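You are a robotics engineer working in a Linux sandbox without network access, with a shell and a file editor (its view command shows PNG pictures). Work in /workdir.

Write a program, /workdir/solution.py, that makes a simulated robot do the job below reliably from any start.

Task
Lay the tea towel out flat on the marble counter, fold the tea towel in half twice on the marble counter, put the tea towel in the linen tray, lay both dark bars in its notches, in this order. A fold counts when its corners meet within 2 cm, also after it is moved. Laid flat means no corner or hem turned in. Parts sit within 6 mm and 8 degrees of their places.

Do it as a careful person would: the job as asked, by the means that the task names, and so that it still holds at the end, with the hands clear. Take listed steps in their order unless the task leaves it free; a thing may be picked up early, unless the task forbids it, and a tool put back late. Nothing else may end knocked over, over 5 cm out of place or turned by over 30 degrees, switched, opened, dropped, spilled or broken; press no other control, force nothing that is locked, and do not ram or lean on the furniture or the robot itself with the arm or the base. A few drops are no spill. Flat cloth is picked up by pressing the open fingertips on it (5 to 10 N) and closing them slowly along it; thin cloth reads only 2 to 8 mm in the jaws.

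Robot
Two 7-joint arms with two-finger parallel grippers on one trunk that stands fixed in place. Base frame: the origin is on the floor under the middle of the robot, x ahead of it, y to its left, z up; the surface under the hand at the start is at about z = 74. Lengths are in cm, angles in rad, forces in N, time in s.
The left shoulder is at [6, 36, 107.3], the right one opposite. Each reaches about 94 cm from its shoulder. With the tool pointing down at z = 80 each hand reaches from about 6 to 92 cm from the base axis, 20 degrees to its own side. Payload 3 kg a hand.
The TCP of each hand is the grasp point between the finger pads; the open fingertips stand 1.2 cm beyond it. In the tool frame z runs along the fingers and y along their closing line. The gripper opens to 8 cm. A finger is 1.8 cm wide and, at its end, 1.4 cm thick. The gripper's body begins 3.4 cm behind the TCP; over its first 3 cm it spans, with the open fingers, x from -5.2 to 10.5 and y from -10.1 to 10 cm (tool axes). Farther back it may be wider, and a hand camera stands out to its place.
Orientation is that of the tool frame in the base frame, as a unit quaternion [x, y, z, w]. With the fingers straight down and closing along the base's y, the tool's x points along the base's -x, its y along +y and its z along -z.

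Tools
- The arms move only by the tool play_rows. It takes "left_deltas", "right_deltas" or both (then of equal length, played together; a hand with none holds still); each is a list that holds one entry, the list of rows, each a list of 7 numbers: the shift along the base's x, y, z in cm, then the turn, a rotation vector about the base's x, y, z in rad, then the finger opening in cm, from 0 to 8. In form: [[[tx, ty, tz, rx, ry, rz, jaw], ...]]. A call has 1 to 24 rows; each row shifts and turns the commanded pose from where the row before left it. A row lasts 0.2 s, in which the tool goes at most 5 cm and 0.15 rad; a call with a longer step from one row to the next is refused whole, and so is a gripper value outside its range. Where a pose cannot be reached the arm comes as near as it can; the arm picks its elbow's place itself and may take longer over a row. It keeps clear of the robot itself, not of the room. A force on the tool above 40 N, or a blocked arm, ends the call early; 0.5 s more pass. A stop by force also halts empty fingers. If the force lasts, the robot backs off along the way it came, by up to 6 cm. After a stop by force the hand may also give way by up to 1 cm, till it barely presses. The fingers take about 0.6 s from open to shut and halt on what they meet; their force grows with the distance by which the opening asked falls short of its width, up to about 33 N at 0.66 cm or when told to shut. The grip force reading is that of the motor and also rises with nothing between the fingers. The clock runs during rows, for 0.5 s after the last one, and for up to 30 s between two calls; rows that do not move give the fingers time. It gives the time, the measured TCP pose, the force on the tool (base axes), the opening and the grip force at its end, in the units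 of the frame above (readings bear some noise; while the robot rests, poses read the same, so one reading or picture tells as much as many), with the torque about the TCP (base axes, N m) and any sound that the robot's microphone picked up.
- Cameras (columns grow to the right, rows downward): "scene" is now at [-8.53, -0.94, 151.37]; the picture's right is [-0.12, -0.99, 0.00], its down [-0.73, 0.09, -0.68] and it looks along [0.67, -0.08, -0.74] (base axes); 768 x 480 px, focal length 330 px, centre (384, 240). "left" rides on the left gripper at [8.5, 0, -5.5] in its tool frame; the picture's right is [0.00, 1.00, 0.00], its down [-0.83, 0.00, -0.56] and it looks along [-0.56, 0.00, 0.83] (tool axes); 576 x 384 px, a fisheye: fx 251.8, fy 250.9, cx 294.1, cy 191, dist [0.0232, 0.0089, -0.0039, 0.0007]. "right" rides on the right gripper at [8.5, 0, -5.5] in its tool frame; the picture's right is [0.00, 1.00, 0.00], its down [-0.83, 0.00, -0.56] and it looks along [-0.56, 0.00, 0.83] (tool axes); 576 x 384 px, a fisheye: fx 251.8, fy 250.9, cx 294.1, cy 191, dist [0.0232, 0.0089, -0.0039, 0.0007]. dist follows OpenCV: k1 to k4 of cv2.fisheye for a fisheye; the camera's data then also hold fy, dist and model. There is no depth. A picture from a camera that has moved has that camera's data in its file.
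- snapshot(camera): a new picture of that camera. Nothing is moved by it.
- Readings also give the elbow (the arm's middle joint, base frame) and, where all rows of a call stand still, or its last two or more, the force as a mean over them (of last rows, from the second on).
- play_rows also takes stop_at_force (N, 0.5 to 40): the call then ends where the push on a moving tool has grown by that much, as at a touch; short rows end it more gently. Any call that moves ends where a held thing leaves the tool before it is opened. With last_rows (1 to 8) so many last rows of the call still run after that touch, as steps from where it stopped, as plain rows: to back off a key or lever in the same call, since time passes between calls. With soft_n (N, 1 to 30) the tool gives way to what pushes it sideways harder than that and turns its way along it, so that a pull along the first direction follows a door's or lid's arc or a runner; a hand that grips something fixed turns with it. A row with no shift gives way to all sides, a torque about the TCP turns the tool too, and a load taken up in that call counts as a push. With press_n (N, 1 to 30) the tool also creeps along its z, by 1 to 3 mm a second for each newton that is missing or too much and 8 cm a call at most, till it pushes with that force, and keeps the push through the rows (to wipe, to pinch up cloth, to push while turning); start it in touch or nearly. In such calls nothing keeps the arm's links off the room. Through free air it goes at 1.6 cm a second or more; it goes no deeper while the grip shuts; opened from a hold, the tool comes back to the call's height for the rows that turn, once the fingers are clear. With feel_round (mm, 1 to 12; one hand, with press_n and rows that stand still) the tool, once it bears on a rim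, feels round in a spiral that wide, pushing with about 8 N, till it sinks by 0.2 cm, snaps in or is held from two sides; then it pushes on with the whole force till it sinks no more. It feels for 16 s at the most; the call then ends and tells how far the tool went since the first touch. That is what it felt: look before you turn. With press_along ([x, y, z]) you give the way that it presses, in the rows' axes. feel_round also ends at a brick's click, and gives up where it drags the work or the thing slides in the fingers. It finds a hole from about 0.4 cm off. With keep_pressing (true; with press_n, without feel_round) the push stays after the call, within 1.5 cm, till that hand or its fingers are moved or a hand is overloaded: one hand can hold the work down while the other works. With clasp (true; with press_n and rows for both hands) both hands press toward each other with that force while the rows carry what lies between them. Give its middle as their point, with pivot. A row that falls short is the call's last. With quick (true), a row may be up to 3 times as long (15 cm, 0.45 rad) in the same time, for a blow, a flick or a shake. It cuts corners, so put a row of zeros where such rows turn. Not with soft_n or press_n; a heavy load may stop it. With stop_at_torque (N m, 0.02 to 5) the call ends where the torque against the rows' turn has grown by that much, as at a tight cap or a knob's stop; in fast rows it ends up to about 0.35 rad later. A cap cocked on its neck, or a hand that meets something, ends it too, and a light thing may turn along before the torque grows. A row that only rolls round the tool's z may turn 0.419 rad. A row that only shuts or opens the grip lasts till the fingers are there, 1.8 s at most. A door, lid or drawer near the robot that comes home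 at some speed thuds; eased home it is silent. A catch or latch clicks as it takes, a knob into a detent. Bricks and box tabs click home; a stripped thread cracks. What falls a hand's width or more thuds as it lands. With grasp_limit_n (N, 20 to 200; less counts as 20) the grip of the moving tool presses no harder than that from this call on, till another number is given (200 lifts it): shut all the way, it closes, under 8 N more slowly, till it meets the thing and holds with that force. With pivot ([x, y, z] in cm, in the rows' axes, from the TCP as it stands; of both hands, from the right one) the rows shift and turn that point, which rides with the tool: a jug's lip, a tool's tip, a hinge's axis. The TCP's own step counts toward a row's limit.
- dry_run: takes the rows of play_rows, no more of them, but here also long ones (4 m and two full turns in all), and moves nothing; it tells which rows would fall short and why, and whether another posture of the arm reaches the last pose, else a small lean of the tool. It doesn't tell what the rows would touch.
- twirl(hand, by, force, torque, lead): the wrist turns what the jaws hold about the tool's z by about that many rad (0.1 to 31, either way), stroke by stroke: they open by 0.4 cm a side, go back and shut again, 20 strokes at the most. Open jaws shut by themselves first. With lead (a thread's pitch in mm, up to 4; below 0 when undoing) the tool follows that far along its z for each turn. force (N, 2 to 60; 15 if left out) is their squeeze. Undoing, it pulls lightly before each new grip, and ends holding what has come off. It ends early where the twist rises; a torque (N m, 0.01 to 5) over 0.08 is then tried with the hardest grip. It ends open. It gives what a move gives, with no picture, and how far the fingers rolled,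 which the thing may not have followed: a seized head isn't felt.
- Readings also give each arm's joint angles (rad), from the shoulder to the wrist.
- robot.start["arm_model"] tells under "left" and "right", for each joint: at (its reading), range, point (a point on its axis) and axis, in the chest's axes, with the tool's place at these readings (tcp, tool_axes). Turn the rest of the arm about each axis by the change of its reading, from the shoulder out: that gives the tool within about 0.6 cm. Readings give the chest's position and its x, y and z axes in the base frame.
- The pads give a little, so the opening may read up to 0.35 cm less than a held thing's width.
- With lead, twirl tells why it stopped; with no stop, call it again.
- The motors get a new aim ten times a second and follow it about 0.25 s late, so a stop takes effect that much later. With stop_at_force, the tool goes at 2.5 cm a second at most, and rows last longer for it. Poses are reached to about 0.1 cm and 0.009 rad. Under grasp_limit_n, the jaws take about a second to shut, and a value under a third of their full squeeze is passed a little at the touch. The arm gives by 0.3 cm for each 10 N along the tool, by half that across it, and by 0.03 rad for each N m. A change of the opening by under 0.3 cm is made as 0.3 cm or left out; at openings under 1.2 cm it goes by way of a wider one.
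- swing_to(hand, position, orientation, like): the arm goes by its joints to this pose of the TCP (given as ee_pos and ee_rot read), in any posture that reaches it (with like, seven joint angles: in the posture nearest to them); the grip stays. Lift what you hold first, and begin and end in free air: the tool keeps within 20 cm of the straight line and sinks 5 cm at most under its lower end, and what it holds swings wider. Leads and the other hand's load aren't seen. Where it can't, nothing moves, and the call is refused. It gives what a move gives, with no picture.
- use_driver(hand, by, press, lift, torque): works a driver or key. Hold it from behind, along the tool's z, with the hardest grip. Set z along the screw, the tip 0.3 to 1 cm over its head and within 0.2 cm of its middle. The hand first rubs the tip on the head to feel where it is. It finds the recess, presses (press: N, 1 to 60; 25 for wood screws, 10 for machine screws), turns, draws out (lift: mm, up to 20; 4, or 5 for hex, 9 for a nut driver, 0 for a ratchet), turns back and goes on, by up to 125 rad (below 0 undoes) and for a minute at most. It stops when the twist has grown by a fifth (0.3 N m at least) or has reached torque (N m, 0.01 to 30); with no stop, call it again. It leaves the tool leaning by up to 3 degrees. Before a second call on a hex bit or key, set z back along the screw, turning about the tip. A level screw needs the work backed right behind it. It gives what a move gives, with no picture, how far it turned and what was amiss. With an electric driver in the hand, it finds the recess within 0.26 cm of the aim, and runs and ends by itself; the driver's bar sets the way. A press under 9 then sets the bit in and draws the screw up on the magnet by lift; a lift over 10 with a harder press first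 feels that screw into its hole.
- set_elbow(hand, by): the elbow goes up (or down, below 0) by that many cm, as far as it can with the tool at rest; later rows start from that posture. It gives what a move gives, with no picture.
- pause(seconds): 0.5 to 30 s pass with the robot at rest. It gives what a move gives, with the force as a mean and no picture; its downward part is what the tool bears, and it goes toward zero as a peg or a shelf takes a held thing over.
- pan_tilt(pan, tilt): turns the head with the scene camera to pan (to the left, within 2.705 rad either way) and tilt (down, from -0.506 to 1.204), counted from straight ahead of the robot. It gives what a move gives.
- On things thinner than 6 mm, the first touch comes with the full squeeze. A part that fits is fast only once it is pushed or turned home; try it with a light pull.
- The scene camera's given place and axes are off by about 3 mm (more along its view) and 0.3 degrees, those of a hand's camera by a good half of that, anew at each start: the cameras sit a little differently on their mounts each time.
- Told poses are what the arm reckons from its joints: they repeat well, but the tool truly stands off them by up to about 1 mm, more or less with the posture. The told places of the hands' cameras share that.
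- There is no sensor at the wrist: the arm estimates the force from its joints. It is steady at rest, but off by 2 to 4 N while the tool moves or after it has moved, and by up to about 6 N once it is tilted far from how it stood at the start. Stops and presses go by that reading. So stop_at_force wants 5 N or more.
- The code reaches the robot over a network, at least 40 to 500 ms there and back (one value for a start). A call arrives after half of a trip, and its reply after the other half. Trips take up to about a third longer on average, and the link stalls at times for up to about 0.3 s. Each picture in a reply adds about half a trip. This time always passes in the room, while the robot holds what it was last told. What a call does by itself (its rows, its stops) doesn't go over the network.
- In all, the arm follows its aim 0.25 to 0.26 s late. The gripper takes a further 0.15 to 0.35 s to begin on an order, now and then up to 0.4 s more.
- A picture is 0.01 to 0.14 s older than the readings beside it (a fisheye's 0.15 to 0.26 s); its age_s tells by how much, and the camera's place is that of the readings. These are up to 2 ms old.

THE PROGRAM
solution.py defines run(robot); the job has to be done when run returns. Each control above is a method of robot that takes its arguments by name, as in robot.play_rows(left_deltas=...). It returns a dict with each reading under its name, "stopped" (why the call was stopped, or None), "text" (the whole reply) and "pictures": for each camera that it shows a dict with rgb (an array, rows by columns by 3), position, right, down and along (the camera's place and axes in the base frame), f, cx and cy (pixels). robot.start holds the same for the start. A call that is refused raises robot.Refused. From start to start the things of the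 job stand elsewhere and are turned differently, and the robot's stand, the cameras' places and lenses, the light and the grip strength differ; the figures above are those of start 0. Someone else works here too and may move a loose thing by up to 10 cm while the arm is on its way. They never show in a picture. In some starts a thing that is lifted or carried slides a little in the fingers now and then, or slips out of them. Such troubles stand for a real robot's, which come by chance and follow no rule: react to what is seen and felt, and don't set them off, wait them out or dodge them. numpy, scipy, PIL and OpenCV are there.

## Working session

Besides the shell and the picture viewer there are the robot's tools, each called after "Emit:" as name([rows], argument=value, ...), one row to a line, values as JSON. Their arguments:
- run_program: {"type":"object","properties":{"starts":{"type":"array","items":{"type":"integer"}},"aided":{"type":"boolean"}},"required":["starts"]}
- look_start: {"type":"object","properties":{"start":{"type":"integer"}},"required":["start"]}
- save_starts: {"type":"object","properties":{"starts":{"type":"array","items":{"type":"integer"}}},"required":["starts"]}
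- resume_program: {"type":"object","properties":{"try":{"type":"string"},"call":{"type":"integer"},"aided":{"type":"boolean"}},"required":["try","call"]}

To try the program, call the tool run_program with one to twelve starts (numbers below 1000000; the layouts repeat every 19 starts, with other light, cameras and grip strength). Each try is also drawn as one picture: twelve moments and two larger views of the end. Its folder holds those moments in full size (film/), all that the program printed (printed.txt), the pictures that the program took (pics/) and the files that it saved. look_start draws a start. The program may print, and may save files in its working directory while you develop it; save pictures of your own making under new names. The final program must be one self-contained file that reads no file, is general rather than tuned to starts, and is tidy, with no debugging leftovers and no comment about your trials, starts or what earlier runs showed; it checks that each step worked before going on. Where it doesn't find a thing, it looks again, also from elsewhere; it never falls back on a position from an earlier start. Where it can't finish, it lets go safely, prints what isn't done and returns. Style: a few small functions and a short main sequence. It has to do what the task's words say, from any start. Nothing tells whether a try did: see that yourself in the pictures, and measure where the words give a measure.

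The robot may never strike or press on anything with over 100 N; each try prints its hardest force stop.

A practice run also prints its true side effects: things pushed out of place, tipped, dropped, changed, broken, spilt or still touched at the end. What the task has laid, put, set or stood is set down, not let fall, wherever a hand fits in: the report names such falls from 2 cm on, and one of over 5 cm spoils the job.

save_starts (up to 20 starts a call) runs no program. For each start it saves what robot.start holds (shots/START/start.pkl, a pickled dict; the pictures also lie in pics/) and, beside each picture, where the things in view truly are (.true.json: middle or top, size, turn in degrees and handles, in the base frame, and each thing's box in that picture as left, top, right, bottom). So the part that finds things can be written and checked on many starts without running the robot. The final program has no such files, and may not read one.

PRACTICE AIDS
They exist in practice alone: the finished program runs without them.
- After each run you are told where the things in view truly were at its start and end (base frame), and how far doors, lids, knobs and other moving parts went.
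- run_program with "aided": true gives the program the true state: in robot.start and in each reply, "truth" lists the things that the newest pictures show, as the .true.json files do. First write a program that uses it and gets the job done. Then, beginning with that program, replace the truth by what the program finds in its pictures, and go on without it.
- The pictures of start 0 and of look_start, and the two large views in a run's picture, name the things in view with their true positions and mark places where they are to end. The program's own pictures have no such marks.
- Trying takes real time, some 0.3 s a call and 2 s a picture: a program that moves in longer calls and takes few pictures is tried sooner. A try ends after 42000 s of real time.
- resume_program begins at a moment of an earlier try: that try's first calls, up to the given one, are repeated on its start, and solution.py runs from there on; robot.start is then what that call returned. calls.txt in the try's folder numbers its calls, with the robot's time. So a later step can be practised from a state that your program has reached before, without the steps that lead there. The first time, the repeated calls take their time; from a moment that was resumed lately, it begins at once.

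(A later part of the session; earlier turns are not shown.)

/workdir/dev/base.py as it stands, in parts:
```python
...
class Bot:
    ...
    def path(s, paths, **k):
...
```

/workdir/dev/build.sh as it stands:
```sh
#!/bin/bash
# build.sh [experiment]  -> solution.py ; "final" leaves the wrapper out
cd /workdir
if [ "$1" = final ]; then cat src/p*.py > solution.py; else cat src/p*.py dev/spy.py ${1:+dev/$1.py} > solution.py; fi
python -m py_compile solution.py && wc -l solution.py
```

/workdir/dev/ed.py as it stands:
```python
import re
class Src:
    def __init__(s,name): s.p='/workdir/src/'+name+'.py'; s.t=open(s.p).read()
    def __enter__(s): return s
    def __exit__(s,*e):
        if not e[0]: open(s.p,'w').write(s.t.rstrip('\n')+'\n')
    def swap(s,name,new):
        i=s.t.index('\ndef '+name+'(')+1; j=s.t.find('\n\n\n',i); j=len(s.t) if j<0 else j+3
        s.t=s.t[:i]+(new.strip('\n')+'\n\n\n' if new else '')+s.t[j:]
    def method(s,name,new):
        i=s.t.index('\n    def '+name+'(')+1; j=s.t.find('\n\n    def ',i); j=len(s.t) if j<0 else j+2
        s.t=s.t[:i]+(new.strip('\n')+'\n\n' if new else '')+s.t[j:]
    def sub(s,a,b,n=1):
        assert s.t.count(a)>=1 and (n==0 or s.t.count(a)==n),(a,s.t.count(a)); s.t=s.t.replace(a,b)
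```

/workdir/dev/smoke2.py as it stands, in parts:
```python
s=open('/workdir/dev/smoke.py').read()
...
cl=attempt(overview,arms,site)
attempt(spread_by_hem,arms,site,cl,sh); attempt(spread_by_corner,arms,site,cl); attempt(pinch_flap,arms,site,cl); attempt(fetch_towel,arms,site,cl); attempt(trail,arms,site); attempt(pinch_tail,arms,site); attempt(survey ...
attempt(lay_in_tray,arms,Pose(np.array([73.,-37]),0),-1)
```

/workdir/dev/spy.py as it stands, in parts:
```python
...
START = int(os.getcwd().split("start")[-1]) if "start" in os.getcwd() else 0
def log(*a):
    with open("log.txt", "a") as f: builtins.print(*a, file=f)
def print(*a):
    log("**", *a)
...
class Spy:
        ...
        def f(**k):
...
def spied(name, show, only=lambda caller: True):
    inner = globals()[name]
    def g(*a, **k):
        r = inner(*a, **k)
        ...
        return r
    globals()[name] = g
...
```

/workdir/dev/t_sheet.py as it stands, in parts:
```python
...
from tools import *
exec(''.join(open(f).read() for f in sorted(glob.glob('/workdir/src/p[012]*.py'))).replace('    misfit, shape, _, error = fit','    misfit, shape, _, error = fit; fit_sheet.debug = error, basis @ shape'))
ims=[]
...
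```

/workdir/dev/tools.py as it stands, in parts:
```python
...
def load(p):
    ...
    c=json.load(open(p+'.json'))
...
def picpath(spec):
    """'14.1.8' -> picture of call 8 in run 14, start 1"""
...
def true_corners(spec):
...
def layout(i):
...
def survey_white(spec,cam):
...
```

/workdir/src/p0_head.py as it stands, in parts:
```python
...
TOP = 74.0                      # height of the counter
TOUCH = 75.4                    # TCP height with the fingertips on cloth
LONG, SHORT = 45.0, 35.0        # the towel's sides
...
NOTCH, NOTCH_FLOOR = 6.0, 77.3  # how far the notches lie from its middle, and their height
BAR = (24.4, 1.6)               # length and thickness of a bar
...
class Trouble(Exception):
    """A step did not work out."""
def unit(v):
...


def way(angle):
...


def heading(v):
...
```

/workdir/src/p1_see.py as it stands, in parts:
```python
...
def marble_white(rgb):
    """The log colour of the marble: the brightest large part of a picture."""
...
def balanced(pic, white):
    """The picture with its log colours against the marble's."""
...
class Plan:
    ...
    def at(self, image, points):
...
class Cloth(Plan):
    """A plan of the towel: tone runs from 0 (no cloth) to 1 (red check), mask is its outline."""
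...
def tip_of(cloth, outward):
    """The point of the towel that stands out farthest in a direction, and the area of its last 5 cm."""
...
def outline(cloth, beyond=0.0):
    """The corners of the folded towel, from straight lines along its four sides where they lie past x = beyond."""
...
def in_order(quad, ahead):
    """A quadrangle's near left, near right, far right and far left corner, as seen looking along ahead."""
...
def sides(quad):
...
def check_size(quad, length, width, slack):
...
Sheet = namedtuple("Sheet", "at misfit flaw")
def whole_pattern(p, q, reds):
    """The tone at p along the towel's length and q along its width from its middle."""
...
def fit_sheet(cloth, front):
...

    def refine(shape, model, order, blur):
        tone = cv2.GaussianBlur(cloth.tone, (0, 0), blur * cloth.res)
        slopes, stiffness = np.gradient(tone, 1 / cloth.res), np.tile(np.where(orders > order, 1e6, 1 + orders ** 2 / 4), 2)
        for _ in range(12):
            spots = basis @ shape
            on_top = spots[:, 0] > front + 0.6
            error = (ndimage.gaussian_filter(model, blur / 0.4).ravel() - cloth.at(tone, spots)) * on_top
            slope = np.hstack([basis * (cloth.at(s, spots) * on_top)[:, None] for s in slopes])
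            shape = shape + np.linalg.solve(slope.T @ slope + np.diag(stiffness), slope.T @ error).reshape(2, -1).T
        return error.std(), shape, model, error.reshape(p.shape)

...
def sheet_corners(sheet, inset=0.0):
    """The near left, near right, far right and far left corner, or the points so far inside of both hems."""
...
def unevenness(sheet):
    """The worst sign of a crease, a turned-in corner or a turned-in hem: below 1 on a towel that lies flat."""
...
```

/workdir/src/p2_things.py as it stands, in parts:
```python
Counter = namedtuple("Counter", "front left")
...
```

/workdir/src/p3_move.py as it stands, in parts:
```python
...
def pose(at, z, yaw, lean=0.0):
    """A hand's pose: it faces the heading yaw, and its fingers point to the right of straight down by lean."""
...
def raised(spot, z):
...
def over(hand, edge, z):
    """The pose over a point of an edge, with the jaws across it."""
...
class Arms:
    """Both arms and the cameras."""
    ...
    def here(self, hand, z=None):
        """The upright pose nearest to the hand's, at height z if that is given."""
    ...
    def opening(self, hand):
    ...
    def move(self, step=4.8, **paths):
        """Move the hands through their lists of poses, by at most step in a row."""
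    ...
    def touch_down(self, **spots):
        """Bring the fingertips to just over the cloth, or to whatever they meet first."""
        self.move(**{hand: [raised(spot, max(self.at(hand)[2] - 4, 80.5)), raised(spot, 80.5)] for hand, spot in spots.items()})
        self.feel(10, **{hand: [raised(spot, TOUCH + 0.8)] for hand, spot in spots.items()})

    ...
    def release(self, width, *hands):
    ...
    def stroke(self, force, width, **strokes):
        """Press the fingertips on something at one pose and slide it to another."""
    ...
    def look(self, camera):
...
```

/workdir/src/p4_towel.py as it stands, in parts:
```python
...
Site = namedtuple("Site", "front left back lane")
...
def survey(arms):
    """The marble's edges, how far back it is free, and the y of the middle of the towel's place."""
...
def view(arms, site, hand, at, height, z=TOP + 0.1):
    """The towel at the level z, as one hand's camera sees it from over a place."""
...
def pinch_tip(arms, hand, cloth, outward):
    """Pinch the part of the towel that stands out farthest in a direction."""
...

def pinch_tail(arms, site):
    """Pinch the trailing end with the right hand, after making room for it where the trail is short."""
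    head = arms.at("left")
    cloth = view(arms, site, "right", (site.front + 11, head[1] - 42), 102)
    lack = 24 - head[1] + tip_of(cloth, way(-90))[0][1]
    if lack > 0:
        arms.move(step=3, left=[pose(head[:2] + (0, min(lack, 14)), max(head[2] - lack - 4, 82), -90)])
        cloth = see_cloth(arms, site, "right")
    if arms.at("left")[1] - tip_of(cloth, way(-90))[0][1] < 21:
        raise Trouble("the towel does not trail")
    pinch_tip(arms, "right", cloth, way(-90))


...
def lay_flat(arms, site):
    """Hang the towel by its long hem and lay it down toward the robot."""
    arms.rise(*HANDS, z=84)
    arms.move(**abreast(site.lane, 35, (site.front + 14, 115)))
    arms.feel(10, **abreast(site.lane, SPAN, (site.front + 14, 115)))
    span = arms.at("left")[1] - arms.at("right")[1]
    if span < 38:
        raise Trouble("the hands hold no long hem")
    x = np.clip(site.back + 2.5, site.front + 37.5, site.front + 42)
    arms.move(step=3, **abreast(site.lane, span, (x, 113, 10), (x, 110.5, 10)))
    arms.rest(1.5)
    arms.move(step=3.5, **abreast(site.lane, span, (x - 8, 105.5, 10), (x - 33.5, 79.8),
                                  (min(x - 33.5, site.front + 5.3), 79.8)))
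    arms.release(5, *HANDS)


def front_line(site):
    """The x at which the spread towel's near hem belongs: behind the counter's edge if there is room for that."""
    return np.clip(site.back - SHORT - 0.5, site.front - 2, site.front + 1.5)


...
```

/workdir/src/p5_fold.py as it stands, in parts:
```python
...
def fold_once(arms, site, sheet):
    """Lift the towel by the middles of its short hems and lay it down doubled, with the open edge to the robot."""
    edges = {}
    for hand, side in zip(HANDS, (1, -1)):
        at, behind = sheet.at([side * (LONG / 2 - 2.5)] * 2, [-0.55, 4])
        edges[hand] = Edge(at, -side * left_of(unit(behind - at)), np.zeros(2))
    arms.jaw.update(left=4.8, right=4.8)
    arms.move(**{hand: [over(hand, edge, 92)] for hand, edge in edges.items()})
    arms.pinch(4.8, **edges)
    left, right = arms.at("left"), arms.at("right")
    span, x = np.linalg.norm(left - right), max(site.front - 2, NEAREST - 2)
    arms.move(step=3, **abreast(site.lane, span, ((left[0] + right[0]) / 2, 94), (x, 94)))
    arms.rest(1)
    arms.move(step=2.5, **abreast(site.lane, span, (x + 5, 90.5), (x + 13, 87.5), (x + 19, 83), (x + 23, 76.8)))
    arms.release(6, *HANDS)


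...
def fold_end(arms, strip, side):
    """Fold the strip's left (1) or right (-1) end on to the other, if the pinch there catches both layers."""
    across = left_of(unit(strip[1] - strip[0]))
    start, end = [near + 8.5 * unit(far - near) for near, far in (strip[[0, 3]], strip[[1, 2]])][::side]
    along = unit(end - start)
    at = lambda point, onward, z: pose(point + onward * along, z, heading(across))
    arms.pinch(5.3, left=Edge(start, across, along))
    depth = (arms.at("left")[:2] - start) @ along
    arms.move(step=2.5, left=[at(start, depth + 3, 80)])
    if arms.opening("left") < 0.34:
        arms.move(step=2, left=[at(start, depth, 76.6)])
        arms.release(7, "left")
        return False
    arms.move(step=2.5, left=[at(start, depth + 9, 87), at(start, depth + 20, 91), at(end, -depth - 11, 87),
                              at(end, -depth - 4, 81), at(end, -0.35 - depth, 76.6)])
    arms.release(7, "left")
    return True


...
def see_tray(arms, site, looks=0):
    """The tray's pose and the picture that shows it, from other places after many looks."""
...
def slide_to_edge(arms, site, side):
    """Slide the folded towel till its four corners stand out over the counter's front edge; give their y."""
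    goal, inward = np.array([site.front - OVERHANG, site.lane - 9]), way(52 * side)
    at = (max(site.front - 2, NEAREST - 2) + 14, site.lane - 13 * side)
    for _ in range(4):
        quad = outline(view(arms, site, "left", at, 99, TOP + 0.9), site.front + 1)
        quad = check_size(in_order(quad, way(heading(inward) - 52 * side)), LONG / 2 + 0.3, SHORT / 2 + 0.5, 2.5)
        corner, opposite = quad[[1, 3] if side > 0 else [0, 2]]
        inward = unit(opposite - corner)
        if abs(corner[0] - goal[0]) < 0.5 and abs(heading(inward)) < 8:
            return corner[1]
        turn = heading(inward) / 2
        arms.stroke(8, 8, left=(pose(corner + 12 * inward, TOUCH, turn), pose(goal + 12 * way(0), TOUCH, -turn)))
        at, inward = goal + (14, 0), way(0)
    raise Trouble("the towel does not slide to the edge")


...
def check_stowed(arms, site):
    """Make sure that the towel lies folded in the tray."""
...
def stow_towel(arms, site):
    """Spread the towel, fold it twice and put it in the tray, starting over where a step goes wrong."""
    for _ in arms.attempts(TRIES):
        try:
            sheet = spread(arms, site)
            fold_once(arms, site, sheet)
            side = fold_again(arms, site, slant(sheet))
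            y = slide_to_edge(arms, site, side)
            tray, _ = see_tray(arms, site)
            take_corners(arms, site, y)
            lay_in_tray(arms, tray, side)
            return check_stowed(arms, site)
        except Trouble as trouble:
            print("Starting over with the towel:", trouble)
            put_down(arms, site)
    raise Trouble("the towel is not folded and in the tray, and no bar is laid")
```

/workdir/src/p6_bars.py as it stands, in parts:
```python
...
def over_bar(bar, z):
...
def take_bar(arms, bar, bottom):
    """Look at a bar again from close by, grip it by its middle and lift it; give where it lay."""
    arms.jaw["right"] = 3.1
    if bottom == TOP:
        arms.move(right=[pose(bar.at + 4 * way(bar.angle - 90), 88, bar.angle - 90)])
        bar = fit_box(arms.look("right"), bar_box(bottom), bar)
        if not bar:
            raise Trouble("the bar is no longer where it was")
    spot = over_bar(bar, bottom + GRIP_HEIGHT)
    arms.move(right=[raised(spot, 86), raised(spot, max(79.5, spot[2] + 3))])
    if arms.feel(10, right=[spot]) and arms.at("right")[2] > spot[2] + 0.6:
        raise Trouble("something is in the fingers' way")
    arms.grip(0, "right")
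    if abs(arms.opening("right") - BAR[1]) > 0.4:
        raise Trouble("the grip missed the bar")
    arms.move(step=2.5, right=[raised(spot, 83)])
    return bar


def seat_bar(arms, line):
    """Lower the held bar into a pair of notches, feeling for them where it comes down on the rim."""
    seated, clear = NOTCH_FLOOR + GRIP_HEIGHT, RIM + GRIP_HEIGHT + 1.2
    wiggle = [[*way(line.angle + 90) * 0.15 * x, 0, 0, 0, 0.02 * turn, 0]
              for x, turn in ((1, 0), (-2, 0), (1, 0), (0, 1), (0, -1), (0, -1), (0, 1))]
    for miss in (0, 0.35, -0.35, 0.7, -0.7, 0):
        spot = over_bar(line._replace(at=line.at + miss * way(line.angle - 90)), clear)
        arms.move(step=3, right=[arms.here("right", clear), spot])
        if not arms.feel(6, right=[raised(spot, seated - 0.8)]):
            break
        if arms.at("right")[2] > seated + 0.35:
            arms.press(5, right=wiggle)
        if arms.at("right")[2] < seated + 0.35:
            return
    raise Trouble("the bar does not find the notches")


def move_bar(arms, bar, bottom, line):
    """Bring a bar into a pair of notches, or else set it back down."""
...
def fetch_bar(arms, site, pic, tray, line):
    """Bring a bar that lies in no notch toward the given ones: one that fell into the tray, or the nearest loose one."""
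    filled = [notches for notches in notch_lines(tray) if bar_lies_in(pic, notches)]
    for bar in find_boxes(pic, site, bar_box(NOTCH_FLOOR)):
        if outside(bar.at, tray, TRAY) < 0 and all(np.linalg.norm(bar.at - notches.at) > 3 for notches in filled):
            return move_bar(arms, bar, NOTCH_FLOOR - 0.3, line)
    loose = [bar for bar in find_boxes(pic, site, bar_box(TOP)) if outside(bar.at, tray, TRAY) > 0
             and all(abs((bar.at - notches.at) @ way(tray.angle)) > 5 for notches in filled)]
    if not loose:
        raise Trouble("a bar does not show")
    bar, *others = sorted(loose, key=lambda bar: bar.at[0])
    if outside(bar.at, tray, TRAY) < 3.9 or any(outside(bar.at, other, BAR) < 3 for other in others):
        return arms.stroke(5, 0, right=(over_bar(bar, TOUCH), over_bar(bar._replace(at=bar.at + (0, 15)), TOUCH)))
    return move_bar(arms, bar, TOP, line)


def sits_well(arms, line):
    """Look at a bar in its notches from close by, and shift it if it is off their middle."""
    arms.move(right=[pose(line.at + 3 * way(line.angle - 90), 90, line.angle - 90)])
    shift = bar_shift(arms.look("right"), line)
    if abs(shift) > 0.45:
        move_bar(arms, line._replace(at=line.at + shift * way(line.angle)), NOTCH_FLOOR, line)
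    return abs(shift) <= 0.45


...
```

View /workdir/v/a.png

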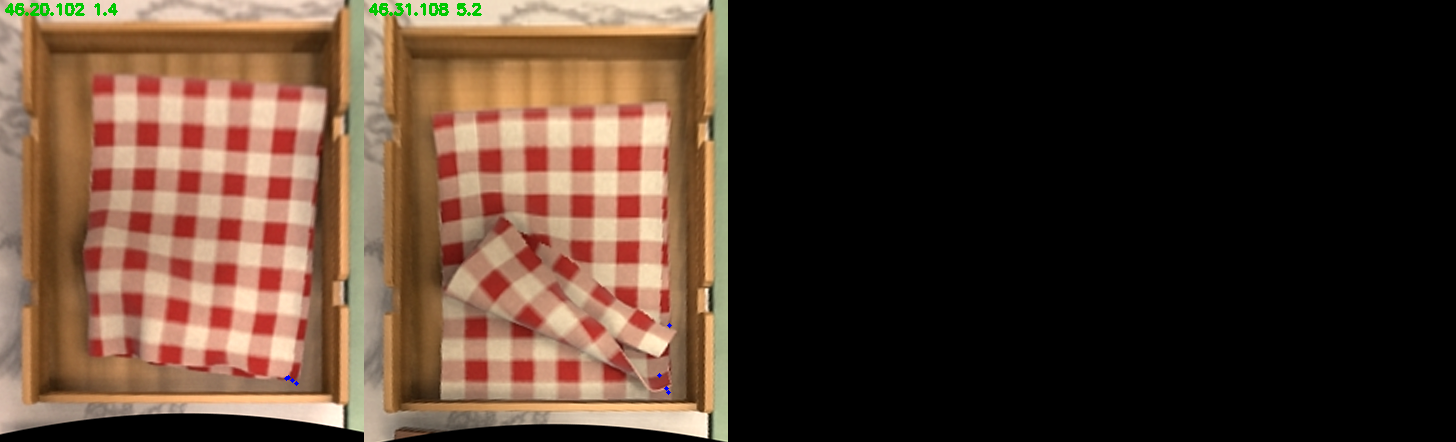

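```bash
cd /workdir; cp -r src old/src_1800; python - <<'E'
import sys; sys.path.insert(0,'dev')
from ed import Src
with Src('p1_see') as s:
    s.swap('fit_sheet','''def fit_checks(cloth, guesses, low, free):
    """Bend the towel's check pattern, from p, q = low on, on to the cloth that lies between two values of x.

    Each guess gives the places of the towel's middle and the ways of p and q.
    The result gives the places of the pattern's points, and the mean and the worst misfit.
    """
    p, q = np.mgrid[low[0]:23.3:0.4, low[1]:18.3:0.4]
    terms = lambda p, q: np.polynomial.legendre.legvander2d(np.divide(p, LONG / 2), np.divide(q, SHORT / 2), (6, 5))
    basis, orders = terms(p, q).reshape(p.size, -1), np.add.outer(range(7), range(6)).ravel()

    def refine(shape, model, order, blur, back=np.inf):
        tone = cv2.GaussianBlur(cloth.tone, (0, 0), blur * cloth.res)
        slopes, stiffness = np.gradient(tone, 1 / cloth.res), np.tile(np.where(orders > order, 1e6, 1 + orders ** 2 / 4), 2)
        for _ in range(12):
            spots = basis @ shape
            counts = (free[0] < spots[:, 0]) & (spots[:, 0] < back)
            error = (ndimage.gaussian_filter(model, blur / 0.4).ravel() - cloth.at(tone, spots)) * counts
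            slope = np.hstack([basis * (cloth.at(s, spots) * counts)[:, None] for s in slopes])
            shape = shape + np.linalg.solve(slope.T @ slope + np.diag(stiffness), slope.T @ error).reshape(2, -1).T
        return error.std(), shape, model, (error * (spots[:, 0] < free[1])).reshape(p.shape)

    starts = [np.linalg.lstsq(basis, np.c_[np.ones(p.size), p.ravel(), q.ravel()] @ guess, rcond=None)[0] for guess in guesses]
    models = [whole_pattern(p, q, reds) for reds in product((0, 1), repeat=2)]
    fit = min((refine(start, model, 2, 0.5) for start, model in product(starts, models)), key=lambda f: f[0])
    for order, blur in ((4, 0.5), (11, 0.2)):
        fit = refine(fit[1], fit[2], order, blur)
    misfit, shape, _, error = fit
    return Sheet(lambda p, q: (terms(p, q) @ shape).squeeze(), misfit, np.sqrt(ndimage.gaussian_filter(error ** 2, 1.5).max()))


def fit_sheet(cloth, site):
    """The pattern of the spread towel, with p to the left and q to the back; a far hem with no room may be uneven."""
    near_left, near_right, far_right, far_left = check_size(in_order(outline(cloth), way(0)), LONG, SHORT, 7)
    back = unit(far_left + far_right - near_left - near_right)
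    guesses = [np.array([(far_left + far_right) / 2 + (dent - SHORT / 2) * back, (far_left - far_right) / LONG, back])
               for dent in (0, 1.5)]
    room = site.back - site.front - SHORT + 1.5
    return fit_checks(cloth, guesses, (-23.2, -18.2), (site.front + 0.6, site.back + 2 * room))


def fit_pack(cloth, quad, side):
    """The pattern of the folded towel's top layer, with p and q toward its open corner."""
    corner, along, _, across = np.roll(quad, -1, 0) if side > 0 else quad[[0, 3, 2, 1]]
    ways = np.array([unit(corner - along), unit(corner - across)])
    return fit_checks(cloth, [np.vstack([corner - (LONG / 2, SHORT / 2) @ ways, ways])], (2, 2), (0, np.inf))
''')
    s.sub('def refine(shape, model, order, blur, back=np.inf):','def refine(shape, model, order, blur):')
    s.sub('counts = (free[0] < spots[:, 0]) & (spots[:, 0] < back)','counts = spots[:, 0] > free[0]')
E
grep -n "fit_sheet" dev/*.py | cut -c1-150; cat dev/t_sheet.py; grep -n "slide_to_edge>view>see_cloth\|pat>view>see_cloth\|check_stowed>view>see" -A1 runs/046_start{20,27,31}/log.txt | cut -c1-190
```

```text
dev/g1.py:29:            with suppress(Trouble): sheet = fit_sheet(cloth, site.front)
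dev/g1.py:38:        with suppress(Trouble): sheet = fit_sheet(cloth, site.front)
dev/lays.py:19:            q=H[[ks[0],ks[1],3-ks[1],3-ks[0]]]; u=[x.split()[2] for x in L[i+1:i+4] if x.startswith('   fit_sheet')]
dev/smoke.py:41:    cl=attempt(overview,arms,site,pics=[a+p]); sh=attempt(fit_sheet,cl,site.front)
dev/spy.py:54:spied("fit_sheet", lambda r, *a: f"U {unevenness(r):.2f} std {r.misfit:.3f} flaw {r.flaw:.2f} tips {R(8.49 - np.linalg.norm(sheet_corner
dev/story.py:15:        elif l.startswith('   fit_sheet'): out.append(f"U{l.split()[2]}@{n}({op})")
dev/t_sheet.py:3:exec(''.join(open(f).read() for f in sorted(glob.glob('/workdir/src/p[012]*.py'))).replace('    misfit, shape, _, error = fit','    m
dev/t_sheet.py:8:    try: sh=fit_sheet(cloth,F)
dev/t_sheet.py:11:    err,spots=fit_sheet.debug; m=np.sqrt(ndimage.gaussian_filter(err**2,1.5)); i,j=np.unravel_index(m.argmax(),m.shape)
dev/t_sheet2.py:6:    cloth=Cloth(pic,Counter(F,cy+50.5)); sh=fit_sheet(cloth,F); T=true_corners(spec)
import sys,time;sys.path.insert(0,'/workdir/dev')
from tools import *
exec(''.join(open(f).read() for f in sorted(glob.glob('/workdir/src/p[012]*.py'))).replace('    misfit, shape, _, error = fit','    misfit, shape, _, error = fit; fit_sheet.debug = error, basis @ shape'))
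ims=[]
for spec in sys.argv[2:]:
    s=int(spec.split('.')[1]); F,cy=layout(s); path=picpath(spec); c=load(path); pic=balanced(c,marble_white(survey_white(spec,path[:-4].split('_')[-1])))
    cloth=Cloth(pic,Counter(F,cy+50.5)); t=time.time()
    try: sh=fit_sheet(cloth,F)
    except Trouble as e: print(spec,e); continue
    q=sh.at([22.5,-22.5,-22.5,22.5],[-17.5,-17.5,17.5,17.5]); T=true_corners(spec)
    err,spots=fit_sheet.debug; m=np.sqrt(ndimage.gaussian_filter(err**2,1.5)); i,j=np.unravel_index(m.argmax(),m.shape)
    print(spec,f'{time.time()-t:.1f}s flaw {sh.flaw:.2f} at {i*.4-23.2:.0f},{j*.4-18.2:.0f} std {err.std():.3f}',sides(q).round(1),[round(float(np.linalg.norm(T[:,:2]-x,axis=1).min()),1) for x in q],T[:,2])
    uv=proj(c,np.c_[spots,np.full(len(spots),74.1)]).astype('f').reshape(*err.shape,2)
    uv=cv2.resize(uv,None,fx=3,fy=3); a=cv2.remap(c['rgb'][...,::-1].copy(),uv[...,0],uv[...,1],cv2.INTER_CUBIC); a=np.clip(a*(200/np.percentile(a,80)),0,255).astype('u1')
    a[...,0]=np.maximum(a[...,0],cv2.resize(np.clip((m-.14)*2500,0,255).astype('u1'),None,fx=3,fy=3))
    a=np.ascontiguousarray(a.transpose(1,0,2)[::-1,::-1]); cv2.putText(a,spec,(40,60),0,.6,(0,120,0),2); ims.append(a)
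cv2.imwrite('/workdir/v/a.png',grid(ims,int(sys.argv[1])))
runs/046_start20/log.txt:127:77 [0] slide_to_edge>view>see_cloth>look left
runs/046_start20/log.txt-128-   in_order [[43.8,40.5],[43.2,17.9],[60.6,17.5],[60.9,40.0]] sides [22.6,17.4,22.4,17.1]
--
runs/046_start20/log.txt:139:85 [0] slide_to_edge>view>see_cloth>look left
runs/046_start20/log.txt-140-   in_order [[31.7,8.2],[49.5,-5.4],[59.9,8.5],[41.8,22.1]] sides [22.4,17.3,22.6,17.2]
--
runs/046_start20/log.txt:169:102 [0] check_stowed>view>see_cloth>look right
runs/046_start20/log.txt-170-   in_order [[53.5,-29.7],[50.0,-46.4],[73.7,-47.9],[74.8,-30.2]] sides [17.1,23.8,17.7,21.3]
--
runs/046_start27/log.txt:150:90 [0] fold_again>pat>view>see_cloth>look left
runs/046_start27/log.txt-151-   in_order [[45.2,35.1],[44.0,6.9],[62.4,12.3],[62.5,35.2]] sides [28.2,19.3,22.9,17.3]
--
runs/046_start27/log.txt:160:96 [0] slide_to_edge>view>see_cloth>look left
runs/046_start27/log.txt-161-   in_order [[45.2,35.1],[44.0,7.0],[62.3,12.2],[62.3,35.2]] sides [28.2,19.0,22.9,17.1]
--
runs/046_start31/log.txt:126:77 [0] fold_again>pat>view>see_cloth>look left
runs/046_start31/log.txt-127-   in_order [[45.2,39.6],[45.5,17.2],[62.7,17.6],[62.7,40.0]] sides [22.4,17.2,22.4,17.5]
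--
runs/046_start31/log.txt:136:83 [0] slide_to_edge>view>see_cloth>look left
runs/046_start31/log.txt-137-   in_order [[45.3,39.7],[45.3,17.2],[62.7,17.5],[62.7,40.0]] sides [22.4,17.4,22.5,17.4]
--
runs/046_start31/log.txt:148:91 [0] slide_to_edge>view>see_cloth>look left
runs/046_start31/log.txt-149-   in_order [[36.7,8.2],[54.1,-5.0],[64.4,9.0],[46.4,22.8]] sides [21.9,17.4,22.7,17.6]
--
runs/046_start31/log.txt:179:108 [0] check_stowed>view>see_cloth>look right
runs/046_start31/log.txt-180-   in_order [[55.1,-29.4],[54.8,-46.8],[77.4,-46.2],[76.8,-28.6]] sides [17.4,22.6,17.6,21.7]
```

```bash
cd /workdir; python - <<'E'
import sys; sys.path.insert(0,'dev')
from ed import Src
with Src('p1_see') as s:
    s.swap('fit_pack','''def pack_outline(cloth, inward, side, beyond=0.0):
    """The corners of the twice folded towel, from its open corner on along its long side.

    inward is the rough way from the open corner to the one opposite, side the end that was folded over.
    """
    quad = in_order(outline(cloth, beyond), way(heading(inward) - 52 * side))
    return check_size(quad[[1, 0, 3, 2]] if side > 0 else quad, LONG / 2, SHORT / 2, 2.5)


def fit_pack(cloth, quad):
    """The pattern of the folded towel's top layer, with p and q toward its open corner."""
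    ways = np.array([unit(quad[0] - quad[1]), unit(quad[0] - quad[3])])
    return fit_checks(cloth, [np.vstack([quad.mean(0) - (LONG / 4, SHORT / 4) @ ways, ways])], (2, 2), (0, np.inf))
''')
E
cat > dev/t_pack.py <<'E'
import sys,time,re;sys.path.insert(0,'/workdir/dev')
from tools import *
exec(''.join(open(f).read() for f in sorted(glob.glob('/workdir/src/p[012]*.py'))))
def cases(runs):
    for d in sorted(sum((glob.glob(f'/workdir/keep/{int(r):03d}_start*') for r in runs),[])):
        name=d.split('/')[-1]; r,s=map(int,name.split('_start')); side=None; first=True
        for l in open(f'/workdir/runs/{name}/log.txt'):
            if not l[0].isdigit(): continue
            if re.search('fold_end>pinch>grip',l): y0=eval(re.search(r' L(\[[^]]*\])',l).group(1))[1]
            if re.search('fold_end>release>grip',l): side=1 if eval(re.search(r' L(\[[^]]*\])',l).group(1))[1]<y0 else -1; first=True
            if 'see_cloth>look' in l and ('check_stowed' in l or ('slide_to_edge' in l or 'see_pack' in l) and first):
                first=False; spec=f'{r}.{s}.{l.split()[0]}'; F,cy=layout(s); tray='check_stowed' in l
                pic=balanced(load(picpath(spec)),marble_white(survey_white(spec,l.split()[-1])))
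                yield spec,Cloth(pic,Counter(F,cy+50.5),TOP+(1.7 if tray else 0.9)),way(-38*side if tray else 52*side),side,tray
if __name__=='__main__':
  for spec,cloth,inward,side,tray in cases(sys.argv[1:]):
    T=true_corners(spec); head=f'{spec} {"tray" if tray else "top "} {side:+d} true %.1f/%.1f'%tuple(max(np.linalg.norm((a-b)[:k]) for a in T for b in T) for k in (2,3))
    try: quad=pack_outline(cloth,inward,side)
    except Trouble as e: print(head,e); continue
    sh=fit_pack(cloth,quad); ways=np.array([unit(quad[0] - quad[1]), unit(quad[0] - quad[3])]); c=sh.at(22.5,17.5)
    mat=[least_squares(lambda s: sh.at(*s)-x,g).x for x,g in zip(quad,[(22.5,17.5),(0,17.5),(0,0),(22.5,0)])]
    print(head,'std %.3f flaw %.2f'%(sh.misfit,sh.flaw),'sides',sides(quad).round(1),'mat',np.round(mat,1).tolist(),'\n      true',((T[np.argsort(-T[:,2]),:2]-c)@ways.T).round(1).tolist())
E
python dev/t_pack.py 46
cat > dev/t_sheet.py <<'E'
import sys,time;sys.path.insert(0,'/workdir/dev')
from tools import *
exec(''.join(open(f).read() for f in sorted(glob.glob('/workdir/src/p[0-4]*.py'))))
for r in sys.argv[1:]:
  r,*only=r.split('.')
  for d in sorted(glob.glob(f'/workdir/keep/{int(r):03d}_start'+(only[0] if only else '*'))):
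    name=d.split('/')[-1]; s=int(name.split('_start')[1])
    for l in open(f'/workdir/runs/{name}/log.txt'):
        if l.startswith('   survey'): site=Site(*eval(l.split()[1]))
        if l[0].isdigit(): n=l.split()[0]; cam=l.split()[-1]
        if l.startswith('   fit_sheet'):
            spec=f'{int(r)}.{s}.{n}'; cloth=Cloth(balanced(load(picpath(spec)),marble_white(survey_white(spec,cam))),site); t=time.time()
            sh=fit_sheet(cloth,site); T=true_corners(spec); q=sheet_corners(sh)
            print(spec,'%.1fs'%(time.time()-t),'was',l.split()[2],'U %.2f std %.3f flaw %.2f'%(unevenness(sh),sh.misfit,sh.flaw),sides(q).round(1),[round(float(np.linalg.norm(T[:,:2]-x,axis=1).min()),1) for x in q])
E
python dev/t_sheet.py 46
```

```text
46.20.77 top  -1 true 1.1/1.8 std 0.066 flaw 0.16 sides [22.5 17.2 22.6 17. ] mat [[22.5, 17.6], [-0.1, 17.6], [-0.2, 1.2], [22.3, 0.9]] 
      true [[-0.2, 0.1], [-0.2, -0.5], [-0.3, 0.3], [-1.1, -0.5]]
46.20.102 tray -1 true 0.9/1.4 std 0.099 flaw 0.30 sides [23.9 17.7 21.2 17. ] mat [[23.2, 17.0], [0.2, 17.4], [-0.3, -0.1], [22.5, 0.2]] 
      true [[-0.1, -2.1], [-0.3, -2.6], [0.0, -1.8], [-0.4, -2.5]]
46.27.96 top  -1 true 22.9/22.9 the towel is out of shape
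46.31.83 top  -1 true 1.0/1.5 std 0.086 flaw 0.25 sides [22.4 17.1 22.5 17.5] mat [[22.3, 17.7], [-0.1, 17.7], [-0.2, 1.3], [22.1, 0.7]] 
      true [[0.2, -0.9], [0.1, 0.0], [-0.0, 0.1], [-0.6, -0.6]]
46.31.108 tray -1 true 5.2/5.2 std 0.191 flaw 0.57 sides [22.5 17.6 21.7 17.4] mat [[21.9, 16.3], [-1.3, 17.4], [-1.7, -0.1], [21.9, -2.0]] 
      true [[-2.0, -1.4], [-5.9, -0.6], [-0.7, -0.7], [-1.0, -0.8]]
46.19.54 0.9s was 1.95 U 1.95 std 0.054 flaw 0.27 [45.6 34.6 45.1 33. ] [1.0, 0.6, 0.4, 0.2]
46.19.67 0.7s was 0.63 U 0.63 std 0.050 flaw 0.16 [45.  35.  44.9 34.5] [0.5, 0.3, 0.3, 0.2]
46.20.54 0.8s was 0.84 U 0.84 std 0.054 flaw 0.17 [45.8 34.2 44.4 35.1] [0.6, 0.7, 0.4, 0.6]
46.25.60 0.8s was 1.96 U 1.97 std 0.055 flaw 0.24 [44.7 33.  45.7 33.7] [0.3, 1.1, 1.5, 0.4]
46.25.73 0.8s was 0.60 U 0.61 std 0.048 flaw 0.14 [44.8 34.4 44.8 34.5] [0.2, 1.1, 0.4, 0.6]
46.27.54 0.8s was 1.13 U 1.13 std 0.064 flaw 0.26 [45.8 34.6 44.2 33.9] [1.0, 0.3, 0.3, 0.7]
46.27.67 0.8s was 0.66 U 0.66 std 0.059 flaw 0.17 [45.2 34.5 44.6 34.8] [0.2, 0.3, 0.6, 0.5]
46.28.59 0.8s was 1.84 U 1.54 std 0.090 flaw 0.14 [46.9 35.9 43.5 36.1] [3.2, 2.8, 1.5, 2.0]
46.28.72 0.8s was 1.62 U 1.09 std 0.078 flaw 0.18 [47.3 36.3 43.9 37.1] [3.0, 2.8, 1.2, 1.0]
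46.28.85 0.9s was 1.46 U 0.77 std 0.080 flaw 0.11 [47.1 35.4 44.2 36.7] [3.0, 2.2, 1.5, 1.2]
46.28.98 0.8s was 1.49 U 0.85 std 0.086 flaw 0.11 [47.2 35.1 44.1 36.4] [2.8, 2.2, 1.5, 1.5]
46.28.111 0.8s was 1.43 U 1.11 std 0.082 flaw 0.11 [47.2 35.  43.9 36.8] [2.6, 2.0, 1.5, 0.9]
46.31.54 0.8s was 0.55 U 0.55 std 0.052 flaw 0.14 [45.2 34.5 45.6 34.8] [0.2, 0.9, 0.6, 0.7]
46.33.89 0.8s was 3.58 U 3.59 std 0.064 flaw 0.49 [41.4 36.7 45.2 34.8] [0.7, 2.8, 0.2, 0.2]
46.33.102 0.8s was 0.61 U 0.60 std 0.052 flaw 0.16 [45.6 35.6 45.  35.5] [0.5, 0.9, 0.0, 0.5]
```

```bash
cd /workdir; python - <<'E'
import sys; sys.path.insert(0,'dev')
from ed import Src
with Src('p1_see') as s:
    s.swap('fit_checks','''def fit_checks(cloth, guess, p, q, front=0.0, back=np.inf):
    """Bend a grid of the towel's check pattern on to the cloth that lies between two values of x.

    The guess holds the place of the towel's middle and the ways of p and q.
    The result gives the places of the pattern's points, and the mean and the worst misfit.
    """
    terms = lambda p, q: np.polynomial.legendre.legvander2d(np.divide(p, LONG / 2), np.divide(q, SHORT / 2), (6, 5))
    basis, orders = terms(p, q).reshape(p.size, -1), np.add.outer(range(7), range(6)).ravel()

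    def refine(shape, model, order, blur):
        tone = cv2.GaussianBlur(cloth.tone, (0, 0), blur * cloth.res)
        slopes, stiffness = np.gradient(tone, 1 / cloth.res), np.tile(np.where(orders > order, 1e6, 1 + orders ** 2 / 4), 2)
        for _ in range(12):
            spots = basis @ shape
            on_top = spots[:, 0] > front
            error = (ndimage.gaussian_filter(model, blur / 0.4).ravel() - cloth.at(tone, spots)) * on_top
            slope = np.hstack([basis * (cloth.at(s, spots) * on_top)[:, None] for s in slopes])
            shape = shape + np.linalg.solve(slope.T @ slope + np.diag(stiffness), slope.T @ error).reshape(2, -1).T
        return error.std(), shape, model, (error * (spots[:, 0] < back)).reshape(p.shape)

    start = np.linalg.lstsq(basis, np.c_[np.ones(p.size), p.ravel(), q.ravel()] @ guess, rcond=None)[0]
    fit = min((refine(start, whole_pattern(p, q, reds), 2, 0.5) for reds in product((0, 1), repeat=2)), key=lambda f: f[0])
    for order, blur in ((4, 0.5), (11, 0.2)):
        fit = refine(fit[1], fit[2], order, blur)
    misfit, shape, _, error = fit
    return Sheet(lambda p, q: (terms(p, q) @ shape).squeeze(), misfit, np.sqrt(ndimage.gaussian_filter(error ** 2, 1.5).max()))
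''')
    s.swap('fit_sheet','''def fit_sheet(cloth, site):
    """The pattern of the spread towel, with p to the left and q to the back; a far hem with no room may be uneven."""
    near_left, near_right, far_right, far_left = check_size(in_order(outline(cloth), way(0)), LONG, SHORT, 7)
    back, room = unit(far_left + far_right - near_left - near_right), site.back - site.front - SHORT + 1.5
    guess = [(far_left + far_right - SHORT * back) / 2, (far_left - far_right) / LONG, back]
    return fit_checks(cloth, guess, *np.mgrid[-23.2:23.3:0.4, -18.2:18.3:0.4], site.front + 0.6, site.back + 2 * room)
''')
    s.swap('fit_pack','''def fit_pack(cloth, quad):
    """The pattern of the folded towel's top layer, with p and q toward its open corner."""
    ways = np.array([unit(quad[0] + quad[3] - quad[1] - quad[2]), unit(quad[0] + quad[1] - quad[2] - quad[3])])
    return fit_checks(cloth, [quad.mean(0) - (LONG / 4, SHORT / 4) @ ways, *ways], *np.mgrid[2:21.7:0.4, 2:16.5:0.4])
''')
with Src('p3_move') as s:
    s.sub('[raised(spot, TOUCH + 0.8)]','[raised(spot, spot[2] + 0.8)]')
    s.sub('"""Bring the fingertips to just over the cloth, or to whatever they meet first."""','"""Bring the hands to just over their poses, or to whatever the fingertips meet first."""')
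with Src('p4_towel') as s:
    s.swap('pinch_tail','''def pinch_tail(arms, site):
    """Pinch the trailing end with the right hand."""
    head = arms.at("left")[1]
    cloth = view(arms, site, "right", (site.front + 11, head - 42), 102)
    if head - tip_of(cloth, way(-90))[0][1] < 15:
        raise Trouble("the towel does not trail")
    pinch_tip(arms, "right", cloth, way(-90))
''')
    s.sub('(min(x - 33.5, site.front + 5.3), 79.8)','(min(x - 33.5, front_line(site) + 4), 79.8)')
    s.sub('site.front - 2, site.front + 1.5)','site.front - 2.5, site.front + 1.5)')
    s.sub('fit_sheet(cloth, site.front)','fit_sheet(cloth, site)')
with Src('p5_fold') as s:
    s.sub('[-0.55, 4]','[0, 4]')
    s.sub('''(x + 5, 90.5), (x + 13, 87.5), (x + 19, 83), (x + 23, 76.8)))''','''(x + 5, 90.5), (x + 12, 87), (x + 17, 81), (x + 19.5, 77.2), (x + 23, 77)))''')
    s.sub('''    if arms.opening("left") < 0.34:
        arms.move(step=2, left=[at(start, depth, 76.6)])''','''    if not 0.34 < arms.opening("left") < 0.8:
        arms.move(step=2, left=[at(start, depth, 76.6)])''')
    s.sub('''    arms.release(7, "left")
    return True''','''    arms.release(7, "left")
    corners = at(end - 6.5 * across, -2, TOUCH)
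    arms.stroke(6, 0, left=(corners, corners))
    return True''')
    s.sub('''"""Fold the strip's left (1) or right (-1) end on to the other, if the pinch there catches both layers."""''','''"""Fold the strip's left (1) or right (-1) end on to the other and pat it down, if the pinch catches both layers."""''')
    s.sub('''        quad = outline(view(arms, site, "left", at, 99, TOP + 0.9), site.front + 1)
        quad = check_size(in_order(quad, way(heading(inward) - 52 * side)), LONG / 2 + 0.3, SHORT / 2 + 0.5, 2.5)
        corner, opposite = quad[[1, 3] if side > 0 else [0, 2]]
''','''        corner, _, opposite, _ = pack_outline(view(arms, site, "left", at, 99, TOP + 0.9), inward, side, site.front + 1)
''')
    s.swap('check_stowed','''def check_stowed(arms, site, side):
    """Make sure that the towel lies neatly folded in the tray."""
    tray, _ = see_tray(arms, site)
    cloth = view(arms, site, "right", tray.at - (2, 0), 100, TOP + 1.7)
    quad = pack_outline(cloth, way(tray.angle - 38 * side), side)
    if np.linalg.norm(quad.mean(0) - tray.at) > 3.5 or fit_pack(cloth, quad).flaw > 0.35:
        raise Trouble("the towel does not lie neatly in the tray")
''')
    s.sub('return check_stowed(arms, site)','return check_stowed(arms, site, side)')
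with Src('p6_bars') as s:
    s.sub('[raised(spot, 83)]','[raised(spot, spot[2] + 6)]')
    s.sub('''        arms.move(step=3, right=[arms.here("right", clear), spot])''','''        height = max(clear, arms.at("right")[2])
        arms.move(step=3, right=[arms.here("right", height), raised(spot, height), spot])''')
    s.sub('''        return arms.stroke(5, 0, right=(over_bar(bar, TOUCH), over_bar(bar._replace(at=bar.at + (0, 15)), TOUCH)))''','''        return arms.stroke(5, 0, right=[pose(bar.at + (0, y), TOUCH + BAR[1], bar.angle) for y in (0, 19)])''')
    s.sub('''    if abs(shift) > 0.45:
        move_bar(arms, line._replace(at=line.at + shift * way(line.angle)), NOTCH_FLOOR, line)''','''    if abs(shift) > 1.3:
        shift *= 0.65  # one end has sunk into the tray, which makes the shift look larger
    if abs(shift) > 0.45:
        move_bar(arms, line._replace(at=line.at + shift * way(line.angle)), NOTCH_FLOOR, line)''')
E
cat >> dev/spy.py <<'E'
spied("fit_pack", lambda r, *a: f"std {r.misfit:.3f} flaw {r.flaw:.2f}")
E
cat > dev/f4.py <<'E'


TRIES, ROUNDS = 2, 7
_abreast = abreast
def abreast(y, span, *points):
    if START % 2 and len(points) == 5 and points[-1][1] == 77:
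        a, b, c, d, e = points
        points = a, (*b, -10), (*c, -25), (d[0], 77.9, -25), (e[0], 77.8, -25)
    return _abreast(y, span, *points)
_rest = Arms.rest
def rest(arms, seconds):
    _rest(arms, seconds)
    if sys._getframe(1).f_code.co_name == "lay_in_tray": arms.look("scene")
Arms.rest = rest
def trial(robot):
    arms = Arms(robot)
    site = survey(arms)
    try: stow_towel(arms, site)
    except Trouble as trouble: print("Not done:", trouble)
E
python dev/t_pack.py 46 | grep -v true\ \\[ | cut -c1-70; dev/build.sh f4; sed -n 1,60p dev/smoke2.py | head -30; timeout 500 python dev/smoke2.py 2>&1 | tail -5
```

```text
46.20.77 top  -1 true 1.1/1.8 std 0.039 flaw 0.10 sides [22.5 17.2 22.
46.20.102 tray -1 true 0.9/1.4 std 0.063 flaw 0.14 sides [23.9 17.7 21
46.27.96 top  -1 true 22.9/22.9 the towel is out of shape
46.31.83 top  -1 true 1.0/1.5 std 0.052 flaw 0.15 sides [22.4 17.1 22.
46.31.108 tray -1 true 5.2/5.2 std 0.187 flaw 0.56 sides [22.5 17.6 21
1303 solution.py
s=open('/workdir/dev/smoke.py').read()
exec(s[:s.index("for h in HANDS: arms.white")]); exec(s[s.index("def attempt"):s.index("a='016_start10")])
shake=lambda arms:None
f.pics=['/workdir/shots/10/pics/000_left']
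shape=np.zeros((42,2)); shape[0]=(65,14); shape[6]=(0.5,22.5); shape[1]=(17.5,0)
sh=Sheet(lambda p,q:(np.polynomial.legendre.legvander2d(np.divide(p,22.5),np.divide(q,17.5),(6,5))@shape).squeeze(),.05,.2)
attempt(smooth,arms,site,sh); attempt(square_up,arms,site,sh); attempt(in_place,site,sh); attempt(fold_once,arms,site,sh); attempt(lay_flat,arms,site); attempt(lay_diagonal,arms,site)
attempt(draw_in,arms,site,'left',Corner(np.array([45.,30]),way(-90),way(0),0))
cl=attempt(overview,arms,site)
attempt(spread_by_hem,arms,site,cl,sh); attempt(spread_by_corner,arms,site,cl); attempt(pinch_flap,arms,site,cl); attempt(fetch_towel,arms,site,cl); attempt(trail,arms,site); attempt(pinch_tail,arms,site); attempt(survey,arms)
attempt(lay_in_tray,arms,Pose(np.array([73.,-37]),0),-1)
fetch_towel Trouble the towel has to come back to its place
trail ok None
pinch_tail Trouble the towel does not trail
g ok Site(front=45.25, left=34.125, back=90.25, lane=np.float64(8.0))
lay_in_tray ok None
```

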